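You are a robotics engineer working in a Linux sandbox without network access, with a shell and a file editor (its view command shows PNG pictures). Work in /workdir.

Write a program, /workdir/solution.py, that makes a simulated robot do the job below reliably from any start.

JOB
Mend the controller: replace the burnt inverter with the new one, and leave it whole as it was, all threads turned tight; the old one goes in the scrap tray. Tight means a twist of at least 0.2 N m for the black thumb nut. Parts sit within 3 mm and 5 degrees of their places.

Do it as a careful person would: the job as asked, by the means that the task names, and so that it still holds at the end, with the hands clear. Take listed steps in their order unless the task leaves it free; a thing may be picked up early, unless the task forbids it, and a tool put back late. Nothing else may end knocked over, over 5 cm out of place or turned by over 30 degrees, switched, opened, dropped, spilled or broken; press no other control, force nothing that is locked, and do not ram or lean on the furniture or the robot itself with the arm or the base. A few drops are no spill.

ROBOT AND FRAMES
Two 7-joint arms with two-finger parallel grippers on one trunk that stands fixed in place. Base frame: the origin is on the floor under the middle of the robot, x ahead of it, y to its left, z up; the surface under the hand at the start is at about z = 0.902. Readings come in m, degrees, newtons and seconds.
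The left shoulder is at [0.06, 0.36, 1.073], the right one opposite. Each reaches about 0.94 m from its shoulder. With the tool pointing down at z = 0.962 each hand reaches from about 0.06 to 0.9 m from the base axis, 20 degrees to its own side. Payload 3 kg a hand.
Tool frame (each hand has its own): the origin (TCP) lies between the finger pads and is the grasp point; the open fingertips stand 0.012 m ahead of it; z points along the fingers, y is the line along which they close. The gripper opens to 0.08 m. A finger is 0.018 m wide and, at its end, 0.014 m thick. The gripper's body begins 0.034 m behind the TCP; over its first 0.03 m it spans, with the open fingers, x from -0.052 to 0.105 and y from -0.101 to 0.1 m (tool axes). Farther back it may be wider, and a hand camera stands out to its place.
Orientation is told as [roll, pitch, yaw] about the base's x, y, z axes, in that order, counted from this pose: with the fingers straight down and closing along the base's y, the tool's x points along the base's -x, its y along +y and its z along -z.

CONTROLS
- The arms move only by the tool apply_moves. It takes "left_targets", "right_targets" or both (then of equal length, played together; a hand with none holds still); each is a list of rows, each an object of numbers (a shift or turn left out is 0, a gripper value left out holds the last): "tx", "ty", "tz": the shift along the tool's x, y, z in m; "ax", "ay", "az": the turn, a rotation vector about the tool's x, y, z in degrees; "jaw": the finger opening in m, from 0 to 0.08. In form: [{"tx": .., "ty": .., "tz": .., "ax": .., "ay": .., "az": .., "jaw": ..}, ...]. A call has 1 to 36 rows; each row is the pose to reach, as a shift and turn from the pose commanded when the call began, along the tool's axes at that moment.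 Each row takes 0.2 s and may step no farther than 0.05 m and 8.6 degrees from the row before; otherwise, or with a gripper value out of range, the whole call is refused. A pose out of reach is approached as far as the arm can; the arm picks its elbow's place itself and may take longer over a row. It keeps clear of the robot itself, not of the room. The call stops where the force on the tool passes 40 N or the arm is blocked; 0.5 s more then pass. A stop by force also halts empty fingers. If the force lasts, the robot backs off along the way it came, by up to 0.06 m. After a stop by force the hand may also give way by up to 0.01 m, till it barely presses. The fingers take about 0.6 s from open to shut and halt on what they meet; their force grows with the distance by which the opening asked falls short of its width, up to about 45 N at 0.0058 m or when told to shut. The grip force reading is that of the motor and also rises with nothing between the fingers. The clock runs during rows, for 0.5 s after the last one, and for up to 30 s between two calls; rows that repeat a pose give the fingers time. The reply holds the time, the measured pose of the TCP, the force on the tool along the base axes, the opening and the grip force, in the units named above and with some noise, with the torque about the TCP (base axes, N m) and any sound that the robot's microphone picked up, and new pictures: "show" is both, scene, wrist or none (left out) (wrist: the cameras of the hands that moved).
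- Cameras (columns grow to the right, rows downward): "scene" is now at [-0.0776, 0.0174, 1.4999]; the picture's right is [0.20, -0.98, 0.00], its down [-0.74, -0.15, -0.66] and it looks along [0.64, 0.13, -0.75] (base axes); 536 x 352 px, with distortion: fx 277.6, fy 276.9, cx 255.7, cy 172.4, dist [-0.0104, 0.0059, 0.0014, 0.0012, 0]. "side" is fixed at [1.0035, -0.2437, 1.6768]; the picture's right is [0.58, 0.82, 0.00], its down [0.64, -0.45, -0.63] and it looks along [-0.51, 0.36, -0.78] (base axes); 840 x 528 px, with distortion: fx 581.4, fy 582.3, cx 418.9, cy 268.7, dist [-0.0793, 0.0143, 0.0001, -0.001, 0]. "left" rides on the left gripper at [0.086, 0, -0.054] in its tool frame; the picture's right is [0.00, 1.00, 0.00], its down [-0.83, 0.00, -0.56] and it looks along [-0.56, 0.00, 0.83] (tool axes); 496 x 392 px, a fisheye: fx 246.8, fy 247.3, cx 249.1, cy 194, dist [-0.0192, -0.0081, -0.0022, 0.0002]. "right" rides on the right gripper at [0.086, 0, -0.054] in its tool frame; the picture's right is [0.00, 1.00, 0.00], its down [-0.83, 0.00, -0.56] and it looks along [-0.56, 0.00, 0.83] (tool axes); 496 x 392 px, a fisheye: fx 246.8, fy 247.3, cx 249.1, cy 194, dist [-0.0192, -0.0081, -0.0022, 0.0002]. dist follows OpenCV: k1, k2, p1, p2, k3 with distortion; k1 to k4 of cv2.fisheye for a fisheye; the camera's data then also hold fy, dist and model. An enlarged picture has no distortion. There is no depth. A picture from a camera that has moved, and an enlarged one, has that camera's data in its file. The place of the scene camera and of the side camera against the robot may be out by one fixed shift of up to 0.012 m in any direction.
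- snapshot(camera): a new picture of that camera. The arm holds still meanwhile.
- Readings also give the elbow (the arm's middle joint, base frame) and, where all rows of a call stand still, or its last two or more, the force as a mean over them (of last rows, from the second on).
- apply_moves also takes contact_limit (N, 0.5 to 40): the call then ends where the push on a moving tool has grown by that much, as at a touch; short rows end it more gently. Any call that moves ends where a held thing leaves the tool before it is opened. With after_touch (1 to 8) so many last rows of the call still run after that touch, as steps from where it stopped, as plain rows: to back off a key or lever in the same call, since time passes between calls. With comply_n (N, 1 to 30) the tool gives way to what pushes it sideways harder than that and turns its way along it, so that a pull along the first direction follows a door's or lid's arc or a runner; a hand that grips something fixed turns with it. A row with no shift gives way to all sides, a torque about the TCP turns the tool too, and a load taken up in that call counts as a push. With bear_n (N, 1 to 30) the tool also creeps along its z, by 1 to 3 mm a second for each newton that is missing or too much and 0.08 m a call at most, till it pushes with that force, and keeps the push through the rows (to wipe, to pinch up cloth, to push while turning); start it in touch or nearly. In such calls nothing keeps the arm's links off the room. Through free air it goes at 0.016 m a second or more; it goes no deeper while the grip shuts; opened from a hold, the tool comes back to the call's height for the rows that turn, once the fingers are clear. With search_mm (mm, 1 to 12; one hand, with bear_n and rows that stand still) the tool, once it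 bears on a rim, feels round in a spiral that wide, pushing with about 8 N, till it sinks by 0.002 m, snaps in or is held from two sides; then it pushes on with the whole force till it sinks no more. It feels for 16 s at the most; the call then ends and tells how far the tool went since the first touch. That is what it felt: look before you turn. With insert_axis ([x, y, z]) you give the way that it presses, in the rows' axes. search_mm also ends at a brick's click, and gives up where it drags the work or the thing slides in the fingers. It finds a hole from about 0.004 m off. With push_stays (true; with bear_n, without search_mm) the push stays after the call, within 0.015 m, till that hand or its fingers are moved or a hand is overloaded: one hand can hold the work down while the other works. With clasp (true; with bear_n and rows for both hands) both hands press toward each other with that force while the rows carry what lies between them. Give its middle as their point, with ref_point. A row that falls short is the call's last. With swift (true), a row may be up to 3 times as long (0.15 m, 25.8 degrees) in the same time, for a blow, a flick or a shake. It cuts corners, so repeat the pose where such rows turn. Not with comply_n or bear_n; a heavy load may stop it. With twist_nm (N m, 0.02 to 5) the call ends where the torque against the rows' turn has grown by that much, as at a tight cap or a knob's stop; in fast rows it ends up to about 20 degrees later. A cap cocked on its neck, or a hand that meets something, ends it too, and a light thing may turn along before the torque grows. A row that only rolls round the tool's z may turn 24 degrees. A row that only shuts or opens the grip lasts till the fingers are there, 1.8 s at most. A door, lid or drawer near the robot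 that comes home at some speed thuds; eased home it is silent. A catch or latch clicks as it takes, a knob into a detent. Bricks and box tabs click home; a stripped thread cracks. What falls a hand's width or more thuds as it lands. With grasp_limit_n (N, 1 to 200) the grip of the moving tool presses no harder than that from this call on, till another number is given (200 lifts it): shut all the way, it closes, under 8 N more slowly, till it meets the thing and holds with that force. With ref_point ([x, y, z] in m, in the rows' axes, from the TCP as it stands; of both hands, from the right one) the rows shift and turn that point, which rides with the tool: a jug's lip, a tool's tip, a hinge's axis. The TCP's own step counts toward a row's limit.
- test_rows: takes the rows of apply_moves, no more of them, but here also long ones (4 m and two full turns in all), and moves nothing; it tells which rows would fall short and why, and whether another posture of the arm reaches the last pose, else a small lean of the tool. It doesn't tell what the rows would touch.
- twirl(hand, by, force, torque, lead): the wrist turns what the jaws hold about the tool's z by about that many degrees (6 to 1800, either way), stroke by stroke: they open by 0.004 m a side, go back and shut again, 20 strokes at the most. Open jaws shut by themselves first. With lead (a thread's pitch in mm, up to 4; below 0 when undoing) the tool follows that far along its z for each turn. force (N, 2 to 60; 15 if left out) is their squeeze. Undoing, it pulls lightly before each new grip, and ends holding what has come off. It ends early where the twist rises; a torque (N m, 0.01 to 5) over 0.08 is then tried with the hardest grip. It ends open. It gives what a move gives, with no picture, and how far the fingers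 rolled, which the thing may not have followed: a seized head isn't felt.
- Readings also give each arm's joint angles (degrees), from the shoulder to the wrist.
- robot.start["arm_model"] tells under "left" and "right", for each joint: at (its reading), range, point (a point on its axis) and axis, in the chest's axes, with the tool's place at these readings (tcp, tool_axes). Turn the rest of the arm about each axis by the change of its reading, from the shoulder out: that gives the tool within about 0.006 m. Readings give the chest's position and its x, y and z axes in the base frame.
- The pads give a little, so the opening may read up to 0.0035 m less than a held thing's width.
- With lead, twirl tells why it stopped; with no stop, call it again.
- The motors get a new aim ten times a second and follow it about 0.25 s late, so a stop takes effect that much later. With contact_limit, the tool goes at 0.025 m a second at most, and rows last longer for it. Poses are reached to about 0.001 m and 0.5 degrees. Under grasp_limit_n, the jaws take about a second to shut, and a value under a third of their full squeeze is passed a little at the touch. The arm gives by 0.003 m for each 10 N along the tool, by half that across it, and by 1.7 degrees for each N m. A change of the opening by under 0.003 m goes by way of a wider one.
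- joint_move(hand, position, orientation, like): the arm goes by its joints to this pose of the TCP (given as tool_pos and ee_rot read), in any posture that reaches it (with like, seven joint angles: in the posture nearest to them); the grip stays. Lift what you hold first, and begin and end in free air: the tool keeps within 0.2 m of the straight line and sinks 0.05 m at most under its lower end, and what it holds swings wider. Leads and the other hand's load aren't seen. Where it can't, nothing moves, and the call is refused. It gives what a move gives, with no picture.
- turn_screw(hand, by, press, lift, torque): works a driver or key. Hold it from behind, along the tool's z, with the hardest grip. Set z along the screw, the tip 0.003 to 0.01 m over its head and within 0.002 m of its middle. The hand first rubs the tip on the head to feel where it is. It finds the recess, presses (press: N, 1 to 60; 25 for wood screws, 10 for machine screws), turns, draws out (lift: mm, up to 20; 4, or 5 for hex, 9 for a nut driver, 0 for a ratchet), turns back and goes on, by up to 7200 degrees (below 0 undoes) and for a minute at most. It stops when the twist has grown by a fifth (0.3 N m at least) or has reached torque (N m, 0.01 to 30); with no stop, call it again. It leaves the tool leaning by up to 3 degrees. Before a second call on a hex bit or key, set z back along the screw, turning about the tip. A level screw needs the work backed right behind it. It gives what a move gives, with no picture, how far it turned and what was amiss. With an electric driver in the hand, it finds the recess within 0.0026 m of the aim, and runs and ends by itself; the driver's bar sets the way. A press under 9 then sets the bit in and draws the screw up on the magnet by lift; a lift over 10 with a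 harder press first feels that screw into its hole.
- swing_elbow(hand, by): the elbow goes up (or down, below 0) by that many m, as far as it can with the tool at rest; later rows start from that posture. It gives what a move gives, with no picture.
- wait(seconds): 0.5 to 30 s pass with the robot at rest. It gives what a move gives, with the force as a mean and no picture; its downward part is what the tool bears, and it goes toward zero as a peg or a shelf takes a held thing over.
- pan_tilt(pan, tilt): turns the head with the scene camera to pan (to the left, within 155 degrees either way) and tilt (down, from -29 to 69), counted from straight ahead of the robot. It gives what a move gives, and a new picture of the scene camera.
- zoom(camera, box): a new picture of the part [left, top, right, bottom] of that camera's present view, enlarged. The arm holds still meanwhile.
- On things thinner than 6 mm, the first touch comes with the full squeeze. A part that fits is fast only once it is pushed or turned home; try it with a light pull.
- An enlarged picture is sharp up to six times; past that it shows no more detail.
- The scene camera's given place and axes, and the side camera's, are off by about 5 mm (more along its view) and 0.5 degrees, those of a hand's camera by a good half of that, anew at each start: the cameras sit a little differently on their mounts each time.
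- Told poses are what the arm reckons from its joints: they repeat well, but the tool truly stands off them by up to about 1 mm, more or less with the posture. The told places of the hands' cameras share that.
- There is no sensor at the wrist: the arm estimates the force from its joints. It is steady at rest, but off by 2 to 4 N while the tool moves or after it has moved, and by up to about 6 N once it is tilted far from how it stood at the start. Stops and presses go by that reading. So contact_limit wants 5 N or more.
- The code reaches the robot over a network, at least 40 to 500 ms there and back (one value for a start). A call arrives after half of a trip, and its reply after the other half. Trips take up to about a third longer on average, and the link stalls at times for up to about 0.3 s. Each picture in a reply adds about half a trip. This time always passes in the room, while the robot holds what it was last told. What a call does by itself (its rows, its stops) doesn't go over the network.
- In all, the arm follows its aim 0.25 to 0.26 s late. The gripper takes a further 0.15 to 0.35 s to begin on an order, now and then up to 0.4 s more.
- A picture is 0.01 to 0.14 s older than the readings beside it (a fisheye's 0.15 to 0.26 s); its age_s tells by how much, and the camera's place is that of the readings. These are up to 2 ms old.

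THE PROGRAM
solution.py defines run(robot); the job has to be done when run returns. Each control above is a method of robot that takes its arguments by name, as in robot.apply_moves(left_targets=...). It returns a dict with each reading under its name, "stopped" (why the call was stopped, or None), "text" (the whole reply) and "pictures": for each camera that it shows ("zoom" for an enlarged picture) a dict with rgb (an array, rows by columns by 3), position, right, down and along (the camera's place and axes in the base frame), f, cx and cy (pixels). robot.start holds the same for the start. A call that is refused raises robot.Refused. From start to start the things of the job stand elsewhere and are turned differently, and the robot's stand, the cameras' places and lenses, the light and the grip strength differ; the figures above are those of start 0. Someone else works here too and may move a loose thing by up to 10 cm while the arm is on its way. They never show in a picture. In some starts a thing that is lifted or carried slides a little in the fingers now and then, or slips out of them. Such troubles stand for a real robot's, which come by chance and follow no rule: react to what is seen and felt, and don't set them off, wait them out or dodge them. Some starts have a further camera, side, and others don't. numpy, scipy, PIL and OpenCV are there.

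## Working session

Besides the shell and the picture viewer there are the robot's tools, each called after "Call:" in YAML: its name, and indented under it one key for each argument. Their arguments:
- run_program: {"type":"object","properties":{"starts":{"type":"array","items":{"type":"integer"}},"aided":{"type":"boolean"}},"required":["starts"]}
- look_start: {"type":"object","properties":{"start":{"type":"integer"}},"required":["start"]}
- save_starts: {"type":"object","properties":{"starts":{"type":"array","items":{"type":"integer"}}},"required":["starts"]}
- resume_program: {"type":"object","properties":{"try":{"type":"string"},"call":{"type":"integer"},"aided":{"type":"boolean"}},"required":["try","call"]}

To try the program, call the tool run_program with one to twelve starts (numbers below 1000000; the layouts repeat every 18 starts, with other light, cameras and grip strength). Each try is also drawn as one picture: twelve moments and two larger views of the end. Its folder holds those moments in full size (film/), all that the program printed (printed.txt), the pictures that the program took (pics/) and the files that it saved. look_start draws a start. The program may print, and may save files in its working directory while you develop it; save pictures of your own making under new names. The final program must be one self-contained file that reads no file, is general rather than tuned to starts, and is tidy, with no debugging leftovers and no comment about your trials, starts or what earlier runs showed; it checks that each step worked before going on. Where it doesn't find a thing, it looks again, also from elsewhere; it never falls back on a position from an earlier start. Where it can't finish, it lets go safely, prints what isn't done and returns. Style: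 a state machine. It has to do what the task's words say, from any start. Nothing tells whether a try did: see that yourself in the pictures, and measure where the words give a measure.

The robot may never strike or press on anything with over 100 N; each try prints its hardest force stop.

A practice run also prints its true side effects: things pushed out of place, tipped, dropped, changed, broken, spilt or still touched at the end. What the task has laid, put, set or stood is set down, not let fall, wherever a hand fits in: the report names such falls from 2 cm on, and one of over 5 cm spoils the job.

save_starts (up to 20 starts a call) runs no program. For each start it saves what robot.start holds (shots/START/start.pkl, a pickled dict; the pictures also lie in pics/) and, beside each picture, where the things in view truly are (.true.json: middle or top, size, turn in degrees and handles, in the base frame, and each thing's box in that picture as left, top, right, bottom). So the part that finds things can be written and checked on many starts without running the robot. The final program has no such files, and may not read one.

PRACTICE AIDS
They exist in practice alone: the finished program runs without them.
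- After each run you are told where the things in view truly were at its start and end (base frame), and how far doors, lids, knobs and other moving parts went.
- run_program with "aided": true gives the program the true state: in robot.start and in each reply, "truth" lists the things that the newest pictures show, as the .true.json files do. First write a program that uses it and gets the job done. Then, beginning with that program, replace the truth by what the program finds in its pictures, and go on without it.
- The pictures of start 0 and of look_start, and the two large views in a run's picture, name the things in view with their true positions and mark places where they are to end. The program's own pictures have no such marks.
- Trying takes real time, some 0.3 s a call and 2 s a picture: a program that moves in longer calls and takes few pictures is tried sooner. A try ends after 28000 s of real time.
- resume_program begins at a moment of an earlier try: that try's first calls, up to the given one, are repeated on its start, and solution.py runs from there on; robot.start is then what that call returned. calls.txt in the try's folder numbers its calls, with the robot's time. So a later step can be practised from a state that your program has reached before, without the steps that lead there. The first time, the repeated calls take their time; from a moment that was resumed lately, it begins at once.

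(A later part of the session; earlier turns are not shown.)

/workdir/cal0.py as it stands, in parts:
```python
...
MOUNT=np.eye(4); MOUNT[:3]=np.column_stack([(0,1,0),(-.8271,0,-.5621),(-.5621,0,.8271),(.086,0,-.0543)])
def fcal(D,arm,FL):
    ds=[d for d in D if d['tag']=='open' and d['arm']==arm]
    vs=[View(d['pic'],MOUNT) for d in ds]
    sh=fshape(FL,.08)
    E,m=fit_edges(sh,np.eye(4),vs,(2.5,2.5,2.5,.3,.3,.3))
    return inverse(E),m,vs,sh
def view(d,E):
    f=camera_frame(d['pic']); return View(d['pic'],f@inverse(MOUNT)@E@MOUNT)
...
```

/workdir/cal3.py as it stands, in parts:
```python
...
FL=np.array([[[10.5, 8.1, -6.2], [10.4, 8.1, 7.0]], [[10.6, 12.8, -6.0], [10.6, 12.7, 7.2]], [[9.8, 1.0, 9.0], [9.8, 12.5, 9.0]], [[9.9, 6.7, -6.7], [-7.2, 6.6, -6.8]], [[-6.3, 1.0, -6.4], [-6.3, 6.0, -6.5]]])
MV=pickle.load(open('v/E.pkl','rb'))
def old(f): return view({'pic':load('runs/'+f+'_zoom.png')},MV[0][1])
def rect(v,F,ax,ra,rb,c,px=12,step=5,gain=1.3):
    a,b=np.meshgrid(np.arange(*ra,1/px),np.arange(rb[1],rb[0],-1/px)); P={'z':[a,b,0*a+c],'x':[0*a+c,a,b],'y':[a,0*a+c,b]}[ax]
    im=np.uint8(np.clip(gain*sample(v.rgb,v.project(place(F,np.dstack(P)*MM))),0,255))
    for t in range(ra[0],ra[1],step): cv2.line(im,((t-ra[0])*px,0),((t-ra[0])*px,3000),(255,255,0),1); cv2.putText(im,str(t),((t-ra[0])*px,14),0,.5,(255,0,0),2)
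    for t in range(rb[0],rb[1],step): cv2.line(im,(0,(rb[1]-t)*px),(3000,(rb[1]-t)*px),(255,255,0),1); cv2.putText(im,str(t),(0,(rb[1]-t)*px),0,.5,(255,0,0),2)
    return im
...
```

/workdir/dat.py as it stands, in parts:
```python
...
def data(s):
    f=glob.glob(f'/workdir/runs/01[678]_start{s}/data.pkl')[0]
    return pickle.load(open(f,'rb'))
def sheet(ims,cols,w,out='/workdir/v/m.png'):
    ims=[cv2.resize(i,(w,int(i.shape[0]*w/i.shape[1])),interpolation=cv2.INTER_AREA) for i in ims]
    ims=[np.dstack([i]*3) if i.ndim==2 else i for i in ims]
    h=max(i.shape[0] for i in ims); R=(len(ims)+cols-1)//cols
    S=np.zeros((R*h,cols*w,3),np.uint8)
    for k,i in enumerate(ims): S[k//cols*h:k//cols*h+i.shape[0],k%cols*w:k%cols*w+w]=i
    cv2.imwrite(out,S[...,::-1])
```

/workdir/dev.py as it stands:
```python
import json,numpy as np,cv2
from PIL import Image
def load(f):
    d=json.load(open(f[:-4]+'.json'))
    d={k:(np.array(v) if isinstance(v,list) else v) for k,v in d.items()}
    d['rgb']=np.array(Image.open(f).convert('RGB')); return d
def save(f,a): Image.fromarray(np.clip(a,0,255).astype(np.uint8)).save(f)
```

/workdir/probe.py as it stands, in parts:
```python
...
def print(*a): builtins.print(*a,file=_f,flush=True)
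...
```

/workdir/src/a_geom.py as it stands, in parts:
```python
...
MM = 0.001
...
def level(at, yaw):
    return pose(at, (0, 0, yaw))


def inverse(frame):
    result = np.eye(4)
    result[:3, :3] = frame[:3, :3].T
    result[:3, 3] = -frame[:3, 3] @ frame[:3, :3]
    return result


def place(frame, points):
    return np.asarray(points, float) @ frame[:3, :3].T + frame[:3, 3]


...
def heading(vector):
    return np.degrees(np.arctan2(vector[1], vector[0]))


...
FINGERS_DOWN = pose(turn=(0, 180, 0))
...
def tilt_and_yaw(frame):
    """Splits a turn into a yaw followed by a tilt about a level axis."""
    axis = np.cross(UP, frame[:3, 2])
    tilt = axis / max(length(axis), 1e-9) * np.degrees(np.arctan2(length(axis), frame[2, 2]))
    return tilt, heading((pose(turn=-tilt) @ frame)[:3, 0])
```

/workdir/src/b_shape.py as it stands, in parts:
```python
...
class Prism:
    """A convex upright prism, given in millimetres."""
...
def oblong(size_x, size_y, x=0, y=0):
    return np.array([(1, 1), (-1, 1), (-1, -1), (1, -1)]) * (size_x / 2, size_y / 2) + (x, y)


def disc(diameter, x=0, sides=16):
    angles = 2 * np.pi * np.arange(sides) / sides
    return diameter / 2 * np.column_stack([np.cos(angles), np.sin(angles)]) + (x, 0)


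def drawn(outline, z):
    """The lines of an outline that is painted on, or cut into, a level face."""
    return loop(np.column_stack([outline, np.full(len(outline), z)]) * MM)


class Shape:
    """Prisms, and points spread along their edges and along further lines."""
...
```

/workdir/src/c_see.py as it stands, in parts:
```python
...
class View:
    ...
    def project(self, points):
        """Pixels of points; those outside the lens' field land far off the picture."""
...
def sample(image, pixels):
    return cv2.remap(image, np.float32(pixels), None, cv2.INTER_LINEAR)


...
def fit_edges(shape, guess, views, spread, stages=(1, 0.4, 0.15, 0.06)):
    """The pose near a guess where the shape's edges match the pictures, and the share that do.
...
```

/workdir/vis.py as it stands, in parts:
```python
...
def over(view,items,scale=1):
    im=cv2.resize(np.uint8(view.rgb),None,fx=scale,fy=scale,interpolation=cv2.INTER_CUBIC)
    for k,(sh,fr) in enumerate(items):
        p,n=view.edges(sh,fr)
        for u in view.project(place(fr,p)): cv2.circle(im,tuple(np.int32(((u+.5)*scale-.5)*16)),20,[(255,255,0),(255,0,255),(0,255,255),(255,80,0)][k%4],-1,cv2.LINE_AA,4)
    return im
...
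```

View /workdir/v/m.png

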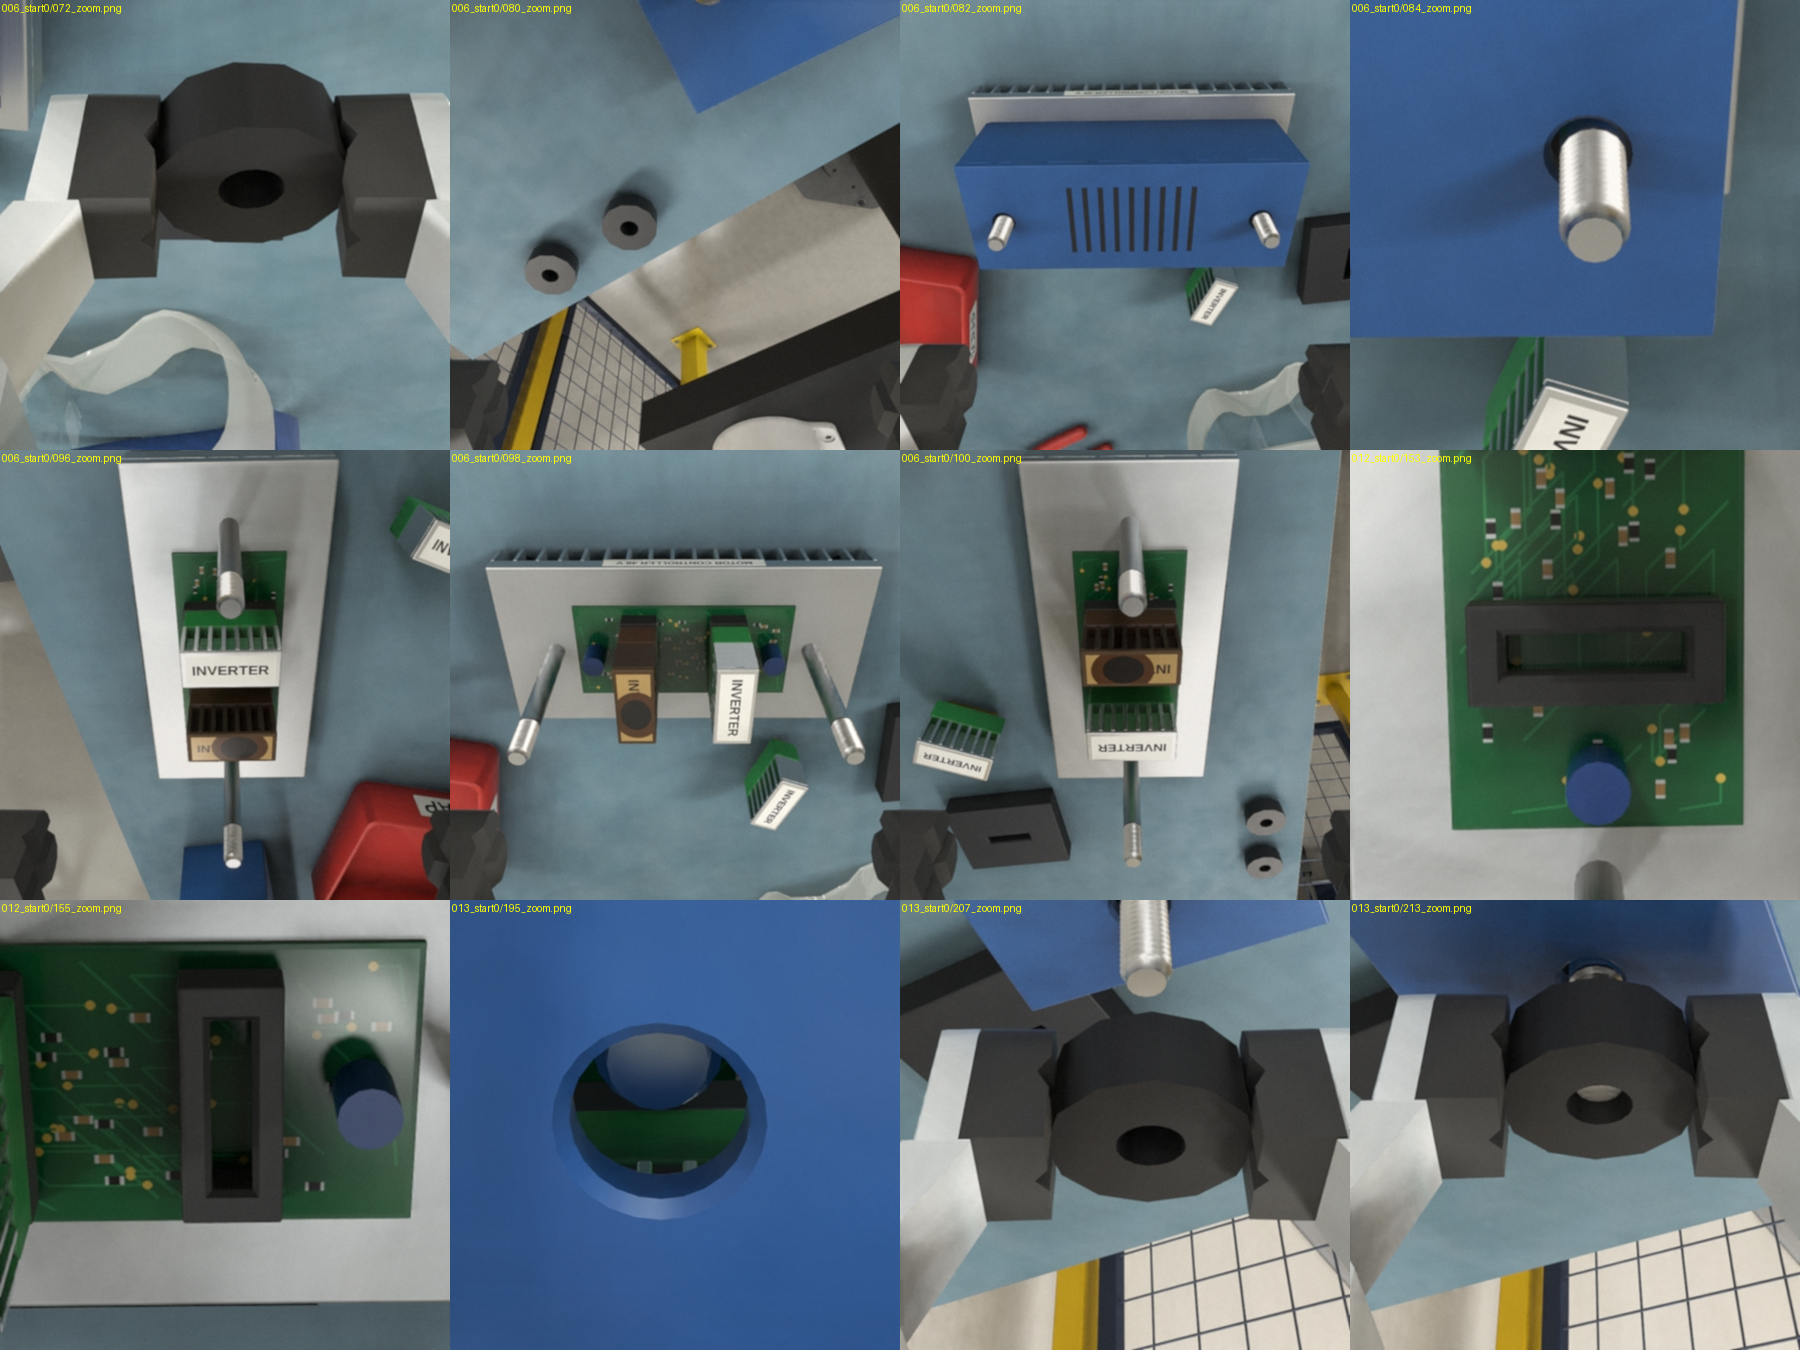

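```bash
cd /workdir && ls runs/006_start0 runs/006_start0/pics runs/012_start0 runs/012_start0/pics runs/013_start0 | tr '\n' ' '; cat lib0.py; cat runs/012_start0/log.txt | cut -c1-200 | head -20
```

```text
runs/006_start0: calls.txt film film.png pics printed.txt solution.py  runs/006_start0/pics: 072_zoom.json 072_zoom.png 080_zoom.json 080_zoom.png 082_zoom.json 082_zoom.png 084_zoom.json 084_zoom.png 088_left.json 088_left.png 096_zoom.json 096_zoom.png 098_zoom.json 098_zoom.png 100_zoom.json 100_zoom.png  runs/012_start0: calls.txt film film.png log.txt pics printed.txt solution.py  runs/012_start0/pics: 138_zoom.json 138_zoom.png 144_zoom.json 144_zoom.png 151_zoom.json 151_zoom.png 153_zoom.json 153_zoom.png 155_zoom.json 155_zoom.png 164_zoom.json 164_zoom.png 181_zoom.json 181_zoom.png  runs/013_start0: calls.txt film film.png log.txt pics printed.txt solution.py import numpy as np, cv2, pickle
from scipy.spatial.transform import Rotation as Rot
R0=np.diag([-1.,1,-1])
def rot(rpy): return Rot.from_euler('xyz',rpy,degrees=True).as_matrix()@R0
def rpy(R): return Rot.from_matrix(R@R0.T).as_euler('xyz',degrees=True)
def down(yaw,pitch=0): return rot([0,pitch,yaw])
class Arm:
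    def __init__(s,robot,hand):
        s.r=robot; s.h=hand; s.last=robot.start
    @property
    def p(s): return np.array(s.last[s.h+'_tool_pos'])
    @property
    def R(s): return rot(s.last[s.h+'_ee_rot'])
    def say(s,tag=''):
        l=s.last;h=s.h
        print(tag,'t',l['time_s'],l[h+'_tool_pos'],l[h+'_ee_rot'],'F',l[h+'_wrist_force'],'M',l[h+'_moment'],'w',l[h+'_width'],'g',l[h+'_grasp_force'],'q',l[h+'_joint angles'],(l['stopped'] or '')[:90])
    def rows(s,rows,**k):
        s.last=s.r.apply_moves(**{s.h+'_targets':rows},**k); return s.last
    def go(s,p,R=None,jaw=None,step=0.04,hold=0,**k):
        R=s.R if R is None else R
        d=s.R.T@(np.array(p)-s.p); a=Rot.from_matrix(s.R.T@R).as_rotvec(degrees=True)
        n=int(max(1,np.ceil(np.linalg.norm(d)/step),np.ceil(np.linalg.norm(a)/8)));n=min(n,36-hold)
        rows=[]
        for i in list(range(1,n+1))+[n]*hold:
            r=dict(zip(['tx','ty','tz','ax','ay','az'],map(float,np.r_[d,a]*i/n)))
            if jaw is not None: r['jaw']=jaw
            rows.append(r)
        return s.rows(rows,**k)
    def jaw(s,w,**k): return s.rows([{'jaw':w}],**k)
    def call(s,name,**k):
        s.last=getattr(s.r,name)(**k); return s.last
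def things(rep):
    return rep.get('truth')
def tr(rep,names=('nut','base','inverter','cover')):
    for t in rep.get('truth') or []:
        if any(n in t['name'] for n in names): print('    ',t['name'],t.get('centre',t.get('top')),t.get('yaw'),t.get('tilt'))
def extra(rep):
    e=[l for l in rep['text'].split('\n') if not l.startswith(('left j','right j','left_','right_','chest','head','time_s'))]
    if e: print('   >>',e)
def look(L,c,yaw,dist,pitch=0,half=60):
    R=down(yaw,pitch)
    al=R@np.array([-.56,0,.83]); cam=np.array(c)-al*dist
    p=cam-R@np.array([.086,0,-.054])
    L.go(p,R,hold=1)
    return L.r.zoom(camera=L.h,box=[249-half,194-half,249+half,194+half])
import builtins
_f=open('log.txt','w')
def print(*a): builtins.print(*a,file=_f,flush=True)
def sync(A,B): A.last=B.last
 t 436.7 [0.7062, -0.1423, 0.9649] [0.0, -11.6, -30.1] F [-0.6, -0.4, 0.3] M [0.02, -0.05, -0.14] w 0.0372 g 45.0 q [34.1, 53.0, 7.3, 56.4, -8.6, 59.6, 11.5] 
set t 439.1 [0.7071, -0.1426, 0.9462] [0.0, -12.2, -30.1] F [-0.3, -0.6, 0.8] M [0.02, -0.18, 0.25] w 0.0372 g 45.2 q [34.1, 53.6, 7.1, 58.2, -8.8, 56.6, 11.7] stopped in row 9 (left hand): the force 
     motor controller base [0.599, 0.05, 0.95] -97.0 0
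     inverter [0.602, 0.07, 0.949] -97.0 0
     inverter [0.696, 0.091, 0.923] -119.0 0
     burnt inverter [0.694, -0.138, 0.914] -29.0 90
at new t 457.2 [0.6957, 0.0904, 0.9414] [-0.1, 0.2, -119.0] F [-0.4, 0.7, 0.4] M [0.03, -0.16, -0.01] w 0.0602 g 0.1 q [11.0, 33.2, 14.5, 91.7, -9.8, 56.4, -90.4] 
shut t 458.9 [0.6962, 0.0906, 0.9415] [-0.4, 0.0, -119.0] F [0.1, 1.0, 0.4] M [-0.04, -0.05, -0.01] w 0.0372 g 45.0 q [10.9, 33.4, 14.6, 91.2, -9.5, 57.0, -90.6] 
 t 465.5 [0.5968, 0.0298, 0.9882] [0.2, -0.1, -97.4] F [-0.8, 0.8, 0.3] M [0.04, -0.23, -0.07] w 0.0372 g 44.7 q [16.5, 19.3, 16.5, 106.1, -6.5, 55.3, -61.6] 
     motor controller base [0.599, 0.05, 0.95] -97.0 0
     inverter [0.602, 0.07, 0.949] -97.0 0
     inverter [0.597, 0.03, 0.97] -98.0 1
     burnt inverter [0.694, -0.138, 0.914] -29.0 90
 t 466.8 [0.5968, 0.0298, 0.9803] [-0.4, 0.2, -97.4] F [-1.0, 1.0, -0.2] M [-0.11, -0.2, -0.21] w 0.0372 g 44.9 q [16.7, 20.2, 16.4, 105.9, -6.8, 55.3, -61.5] 
[0.597  0.0298 0.9787] [-1.0, 0.7, 0.1] None
[0.5969 0.0295 0.9771] [-1.2, 0.4, 0.1] None
[0.597  0.0301 0.9762] [-1.0, 1.1, 0.1] None
[0.5972 0.03   0.9748] [-1.0, 0.9, 2.3] None
[0.5971 0.0298 0.974 ] [-0.9, 0.9, 3.2] None
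[0.5972 0.0298 0.9739] [-1.9, 1.7, 6.8] None
```

```bash
cd /workdir && sed -i "s#load('runs/'+f+'_zoom.png')#load('runs/'+f.replace('/','/pics/')+'_zoom.png')#" cal3.py && python cal3.py
```

```text
[598.89  50.21 902.03] -97.63927622170759 0.5810940548480298
31.0 [600.14  50.24 902.3 ] -97.38 0.42
31.5 [600.07  50.29 902.18] -97.44 0.43
32.0 [597.52  50.58 901.7 ] -97.48 0.46
32.5 [597.62  50.61 901.62] -97.54 0.44
33.0 [598.18  50.56 901.67] -97.46 0.4
33.5 [598.13  50.56 901.35] -97.45 0.44
34.0 [598.12  50.56 900.93] -97.52 0.44
34.5 [599.14  50.5  901.95] -97.31 0.37
35.0 [599.28  50.54 901.66] -97.54 0.4
35.5 [599.24  50.56 901.4 ] -97.45 0.39
36.0 [599.29  50.51 901.13] -97.67 0.35
36.5 [599.2   50.63 901.44] -97.44 0.33
```

View /workdir/v/m.png

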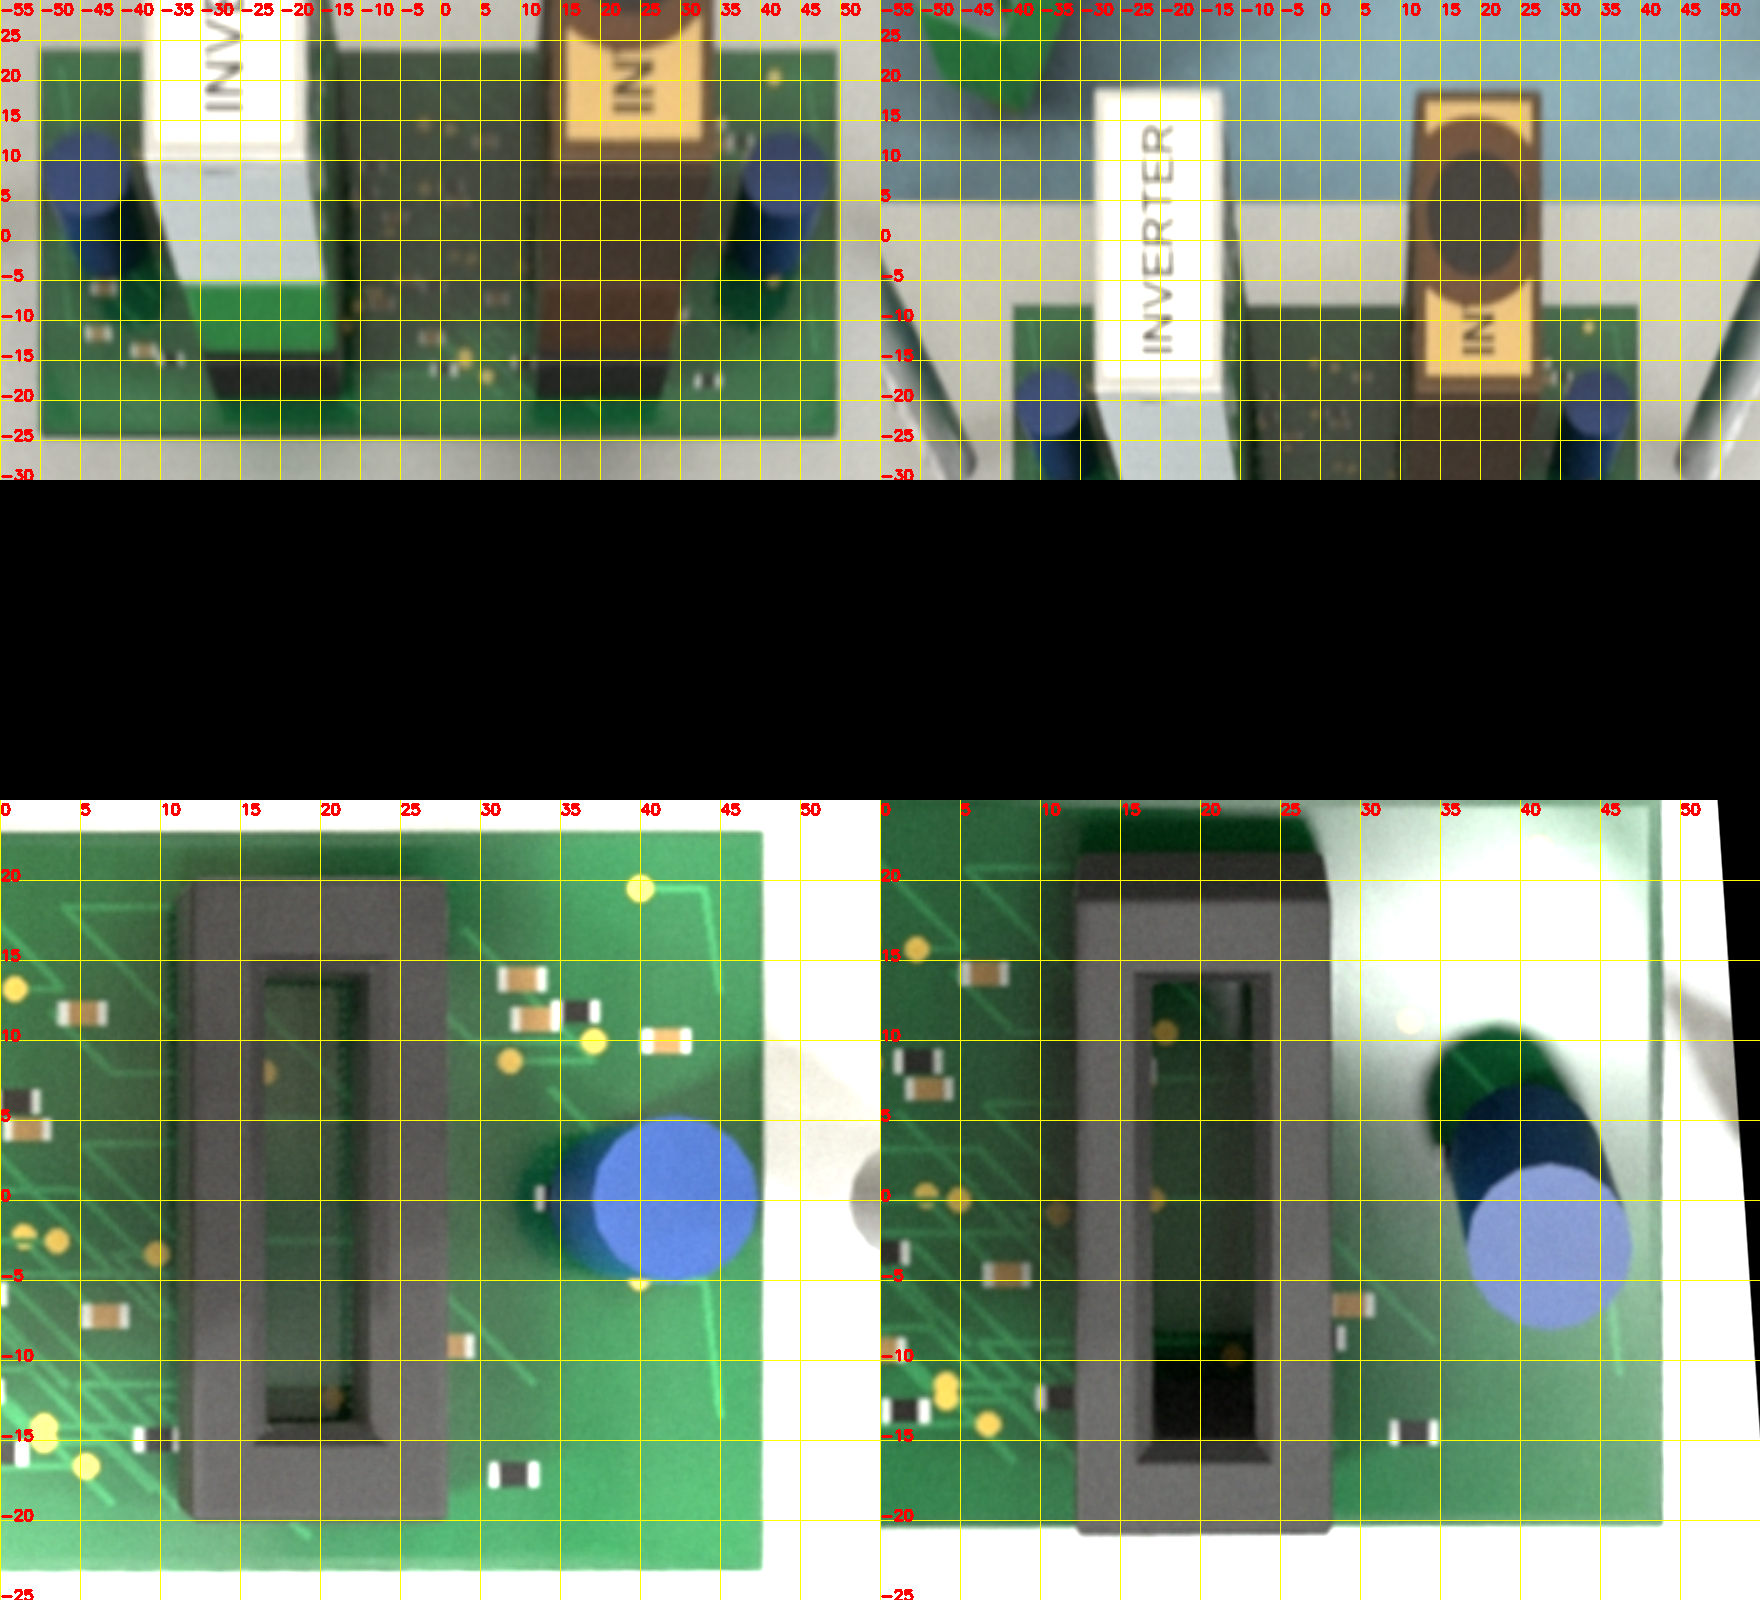

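```bash
cd /workdir && cat > cal4.py <<'E'
from cal3 import *
D=data(4); E,_,_,_=fcal(D,'left',FL)
M=Shape([Prism(oblong(16,38),-11,21,edges=False)],drawn(oblong(16,38),21)+drawn(oblong(16,38),-11),1)
ds=[d for d in D if d['tag']=='inv'][1:3]; t=tr(ds[1],'inverter')[0]; vs=[view(d,E) for d in ds]
F,m=fit_edges(M,level(t['centre'],t['yaw']),vs,(1,1,1,0,0,1)); print(F[:3,3]*1000,t['centre'],m)
ims=[rect(vs[1],F,'z',(-15,15),(-25,25),21,14,gain=1)]
d=[d for d in D if d['tag']=='held'][1]; t=tr(d,'inverter')[0]; v=view(d,E)
F,m=fit_edges(M,level(t['centre'],t['yaw']),[v],(1,1,1,.3,.3,1)); print(F[:3,3]*1000,t['centre'],m)
ims+=[rect(v,F,'x',(-25,25),(-25,25),-8,14),rect(v,F,'x',(-25,25),(-25,25),-3,14)]
ims[0]=cv2.copyMakeBorder(ims[0],0,0,0,280,0)
v=old('013_start0/195'); tool=v.frame@inverse(MV[0][1]@MOUNT)@FINGERS_DOWN
ims+=[rect(v,tool,'z',(-70,-50),(-10,10),6,35,2)]
v=old('013_start0/207'); tool=v.frame@inverse(MV[0][1]@MOUNT)@FINGERS_DOWN
ims+=[rect(v,tool,'z',(-16,16),(-16,16),0,22,2,3)]
ims+=[load(f)['rgb'] for f in sorted(glob.glob('runs/002_start17/pics/*zoom.png'))[:1]]
sheet(ims,3,600)
vs=[old('012_start0/'+k) for k in('153','155')]
for zb,zs,xc,zc in[(26,36,41,42),(25.6,36,41,42),(26,36,41,41),(26,36,41,40),(26,36,40,42),(26,35,41,41)]:
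    S=Shape([Prism(oblong(100,48),24,zb),Prism(oblong(16,40,20),zb,zs),Prism(disc(10,xc),zb,zc,smooth=True)],drawn(oblong(8.6,30.6,20),zs))
    F2,m=fit_edges(S,level((.599,.0502,.902),-97.5),vs,(1,1,.5,0,0,1)); print(zb,zs,xc,zc,F2[:3,3]*1000,round(heading(F2[:,0]),2),round(m,3))
E
python cal4.py
```

```text
[588.88 159.48 922.79] [0.589, 0.16, 0.923] 0.6194303823798142
[591.79 171.93 933.69] [0.594, 0.173, 0.933] 0.6769919266059663
26 36 41 42 [599.15  50.61 902.31] -97.34 0.398
25.6 36 41 42 [599.11  50.58 902.47] -97.36 0.432
26 36 41 41 [599.13  50.61 902.21] -97.34 0.398
26 36 41 40 [599.16  50.52 902.17] -97.39 0.395
26 36 40 42 [599.14  50.52 902.16] -97.36 0.396
26 35 41 41 [599.16  50.61 902.23] -97.35 0.41
```

View /workdir/v/m.png

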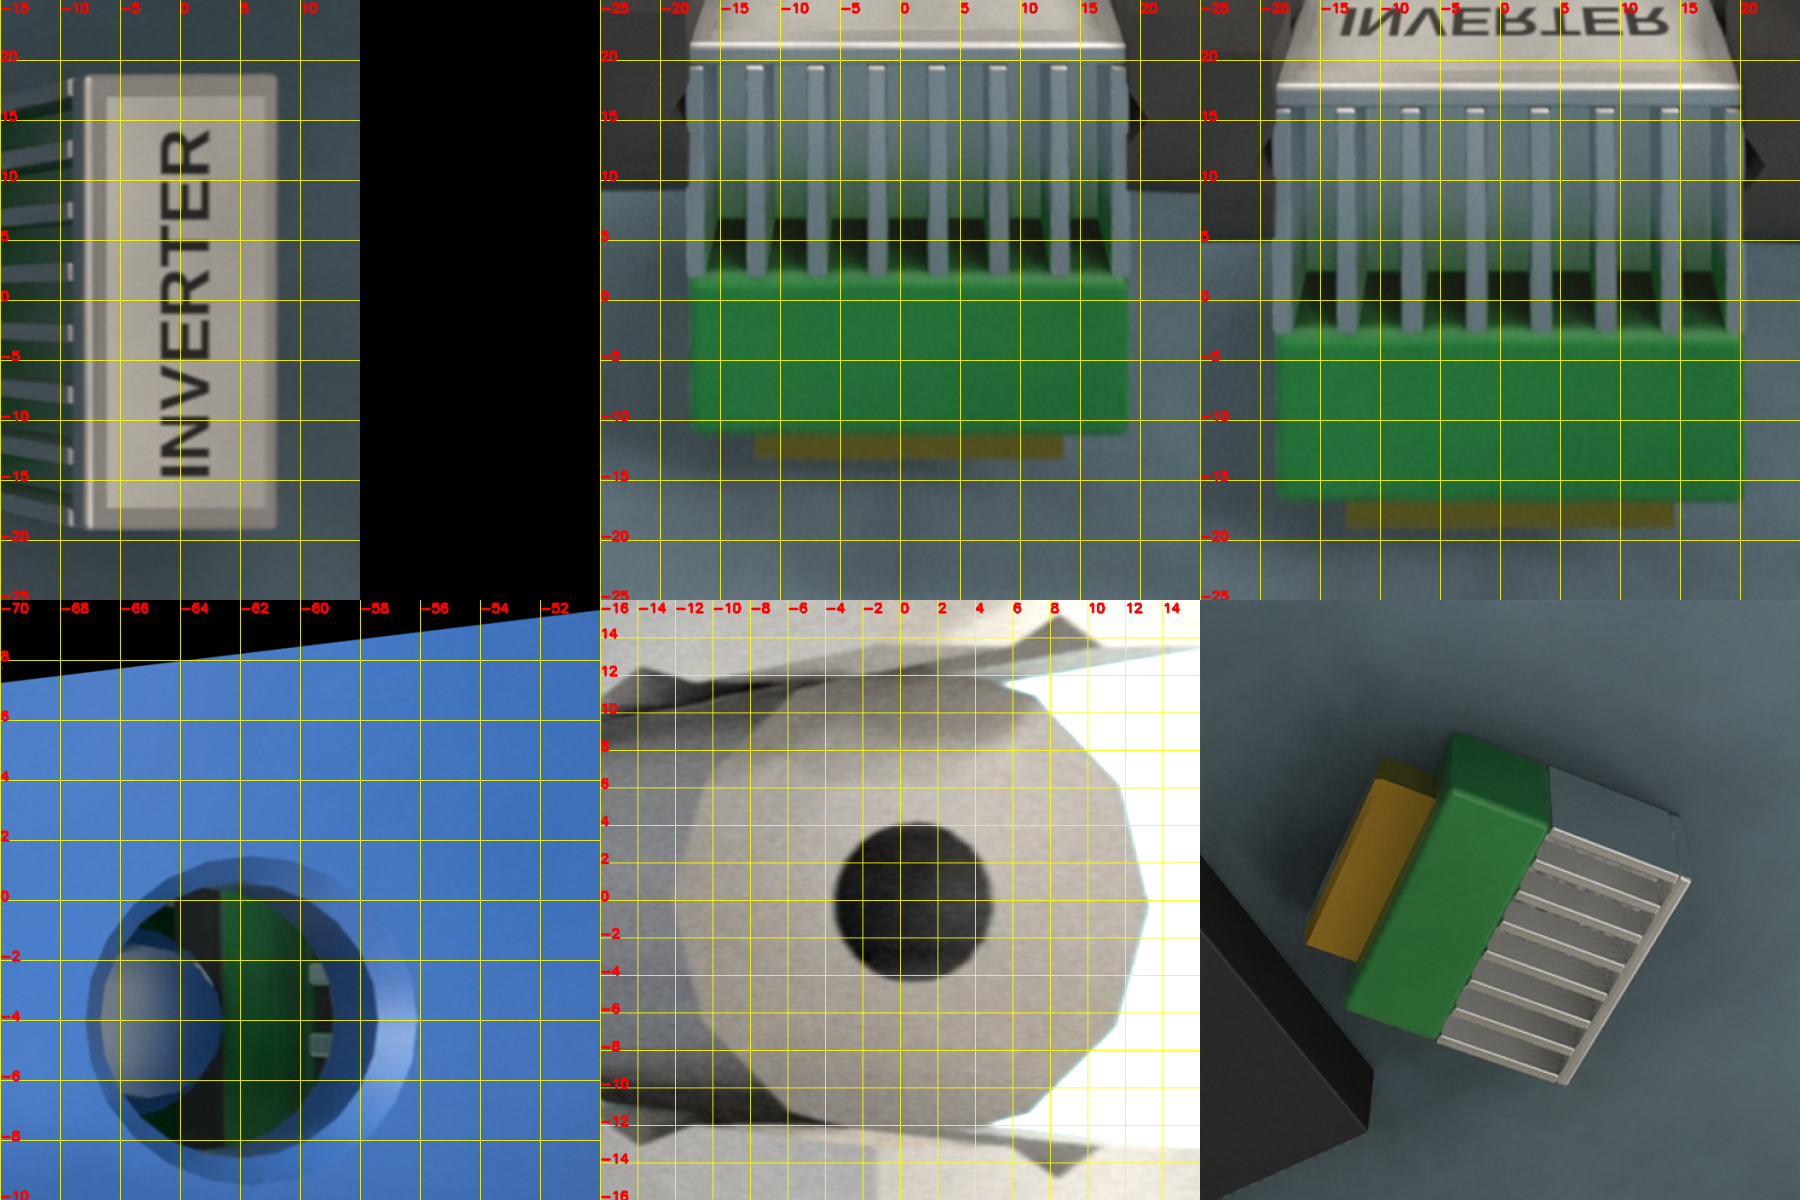

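```bash
cd /workdir && cat > cal5.py <<'E'
from cal3 import *
M=Shape([Prism(oblong(16,38),-11,21,edges=False)],drawn(oblong(16,38),21),1)
ims=[]
for s in (4,5,10,11):
    D=data(s); ds=[d for d in D if d['tag']=='inv'][1:3]; E,_,_,_=fcal(D,ds[0]['arm'],FL)
    t=tr(ds[1],'inverter')[0]; vs=[view(d,E) for d in ds]
    F,m=fit_edges(M,level(t['centre'],t['yaw']),vs,(1,1,.2,0,0,1))
    for v in vs[1:]:
        sg=np.sign(place(inverse(F),v.eye)[0]); z=np.arange(-16,23,.05)
        g=np.mean([sample(v.rgb,v.project(place(F,np.stack([0*z+8*sg,0*z+y,z],1)*MM))[None])[0] for y in(-13,-7.8,-2.6,2.6,7.8,13)],0)
        gr=g[:,1]/(g[:,0]+g[:,2]); k=np.nonzero(gr>(gr.max()+gr.min())/2)[0]; print(s,'green',z[k[0]].round(2),z[k[-1]].round(2),F[:3,3]*1000,t['centre'])
    d=[d for d in D if d['tag']=='held'][1]; t=tr(d,'inverter')[0]; v=view(d,E)
    for zb,zg,zt in[(-11,1,21),(-11,2,21),(-11.5,1,21),(-12,1,21),(-12,0,21),(-11,1,20.8)]:
        fins=[np.array([(x,y+e,zg),(x,y+e,19)])*MM for x in(-8,8) for y in np.arange(-13,14,5.2) for e in(-.8,.8)]
        M2=Shape([Prism(oblong(6,28),-21,zb),Prism(oblong(16,38),zb,zg),Prism(oblong(16,38),zg,zt)],fins+drawn(oblong(13,34),zt))
        F,m=fit_edges(M2,level(t['centre'],t['yaw']),[v],(1,1,1,1,1,1)); print('   ',zb,zg,zt,(F[:3,3]-t['centre'])*1000,tilt_and_yaw(F)[0],t['tilt'],round(m,3))
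        if zb==-11 and zg==1 and zt==21: ims.append(over(v,[(M2,F)]))
sheet(ims[:2],2,700)
E
python cal5.py
```

```text
4 green -11.7 1.15 [589.09 159.35 922.52] [0.589, 0.16, 0.923]
    -11 1 21 [ 0.22 -1.24 -1.16] [-0.01 -0.66  0.  ] 0 0.47
    -11 2 21 [-0.21 -1.07 -1.6 ] [ 0.13 -0.38  0.  ] 0 0.497
    -11.5 1 21 [-0.01 -1.19 -1.17] [ 0.47  0.76 -0.  ] 0 0.513
    -12 1 21 [ 0.3  -1.22 -1.24] [ 0.16 -0.71  0.  ] 0 0.516
    -12 0 21 [ 0.54 -1.41 -0.57] [ 0.02 -0.22  0.  ] 0 0.49
    -11 1 20.8 [ 0.63 -1.22 -0.39] [ 0.5  -0.42  0.  ] 0 0.486
5 green -9.9 2.7 [729.76 315.03 923.1 ] [0.731, 0.315, 0.923]
    -11 1 21 [ 0.22 -1.42 -1.02] [-2.27 -0.73  0.  ] 0 0.619
    -11 2 21 [-0.23 -0.5  -1.34] [ 0.06  0.37 -0.  ] 0 0.517
    -11.5 1 21 [-0.06 -1.07 -1.02] [ 0.63  0.95 -0.  ] 0 0.587
    -12 1 21 [-0.   -0.83 -0.85] [ 0.62  0.43 -0.  ] 0 0.57
    -12 0 21 [ 0.25 -1.42 -0.35] [-0.24  0.23  0.  ] 0 0.546
    -11 1 20.8 [-0.   -0.97  0.08] [ 0.03  0.35 -0.  ] 0 0.516
10 green -11.5 1.35 [798.18  91.71 922.75] [0.799, 0.091, 0.923]
    -11 1 21 [-0.34  1.57 -1.74] [-0.13 -1.76  0.  ] 1 0.489
    -11 2 21 [-0.72  1.88 -1.12] [ 1.49  0.29 -0.  ] 1 0.455
    -11.5 1 21 [-0.44  1.64 -1.69] [ 0.24 -1.32  0.  ] 1 0.525
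    -12 1 21 [-0.75  1.85 -1.81] [ 0.97 -0.16  0.  ] 1 0.506
    -12 0 21 [-0.47  1.67 -0.46] [ 0.87 -0.23  0.  ] 1 0.478
    -11 1 20.8 [-0.66  1.77 -0.43] [ 0.68 -0.44  0.  ] 1 0.465
11 green -11.75 1.25 [617.27 144.13 922.55] [0.617, 0.145, 0.923]
    -11 1 21 [ 0.23 -0.85 -0.38] [ 0.49 -0.3   0.  ] 0 0.488
    -11 2 21 [ 0.01 -1.19  0.08] [-1.41  0.45  0.  ] 0 0.488
    -11.5 1 21 [ 0.28 -0.78 -0.46] [ 0.93 -0.52  0.  ] 0 0.555
    -12 1 21 [ 0.31 -0.89 -0.24] [ 0.03 -0.5   0.  ] 0 0.54
    -12 0 21 [ 0.09 -1.04  0.52] [-0.33  0.26  0.  ] 0 0.522
    -11 1 20.8 [ 0.01 -1.09  0.64] [-0.25  0.14  0.  ] 0 0.476
```

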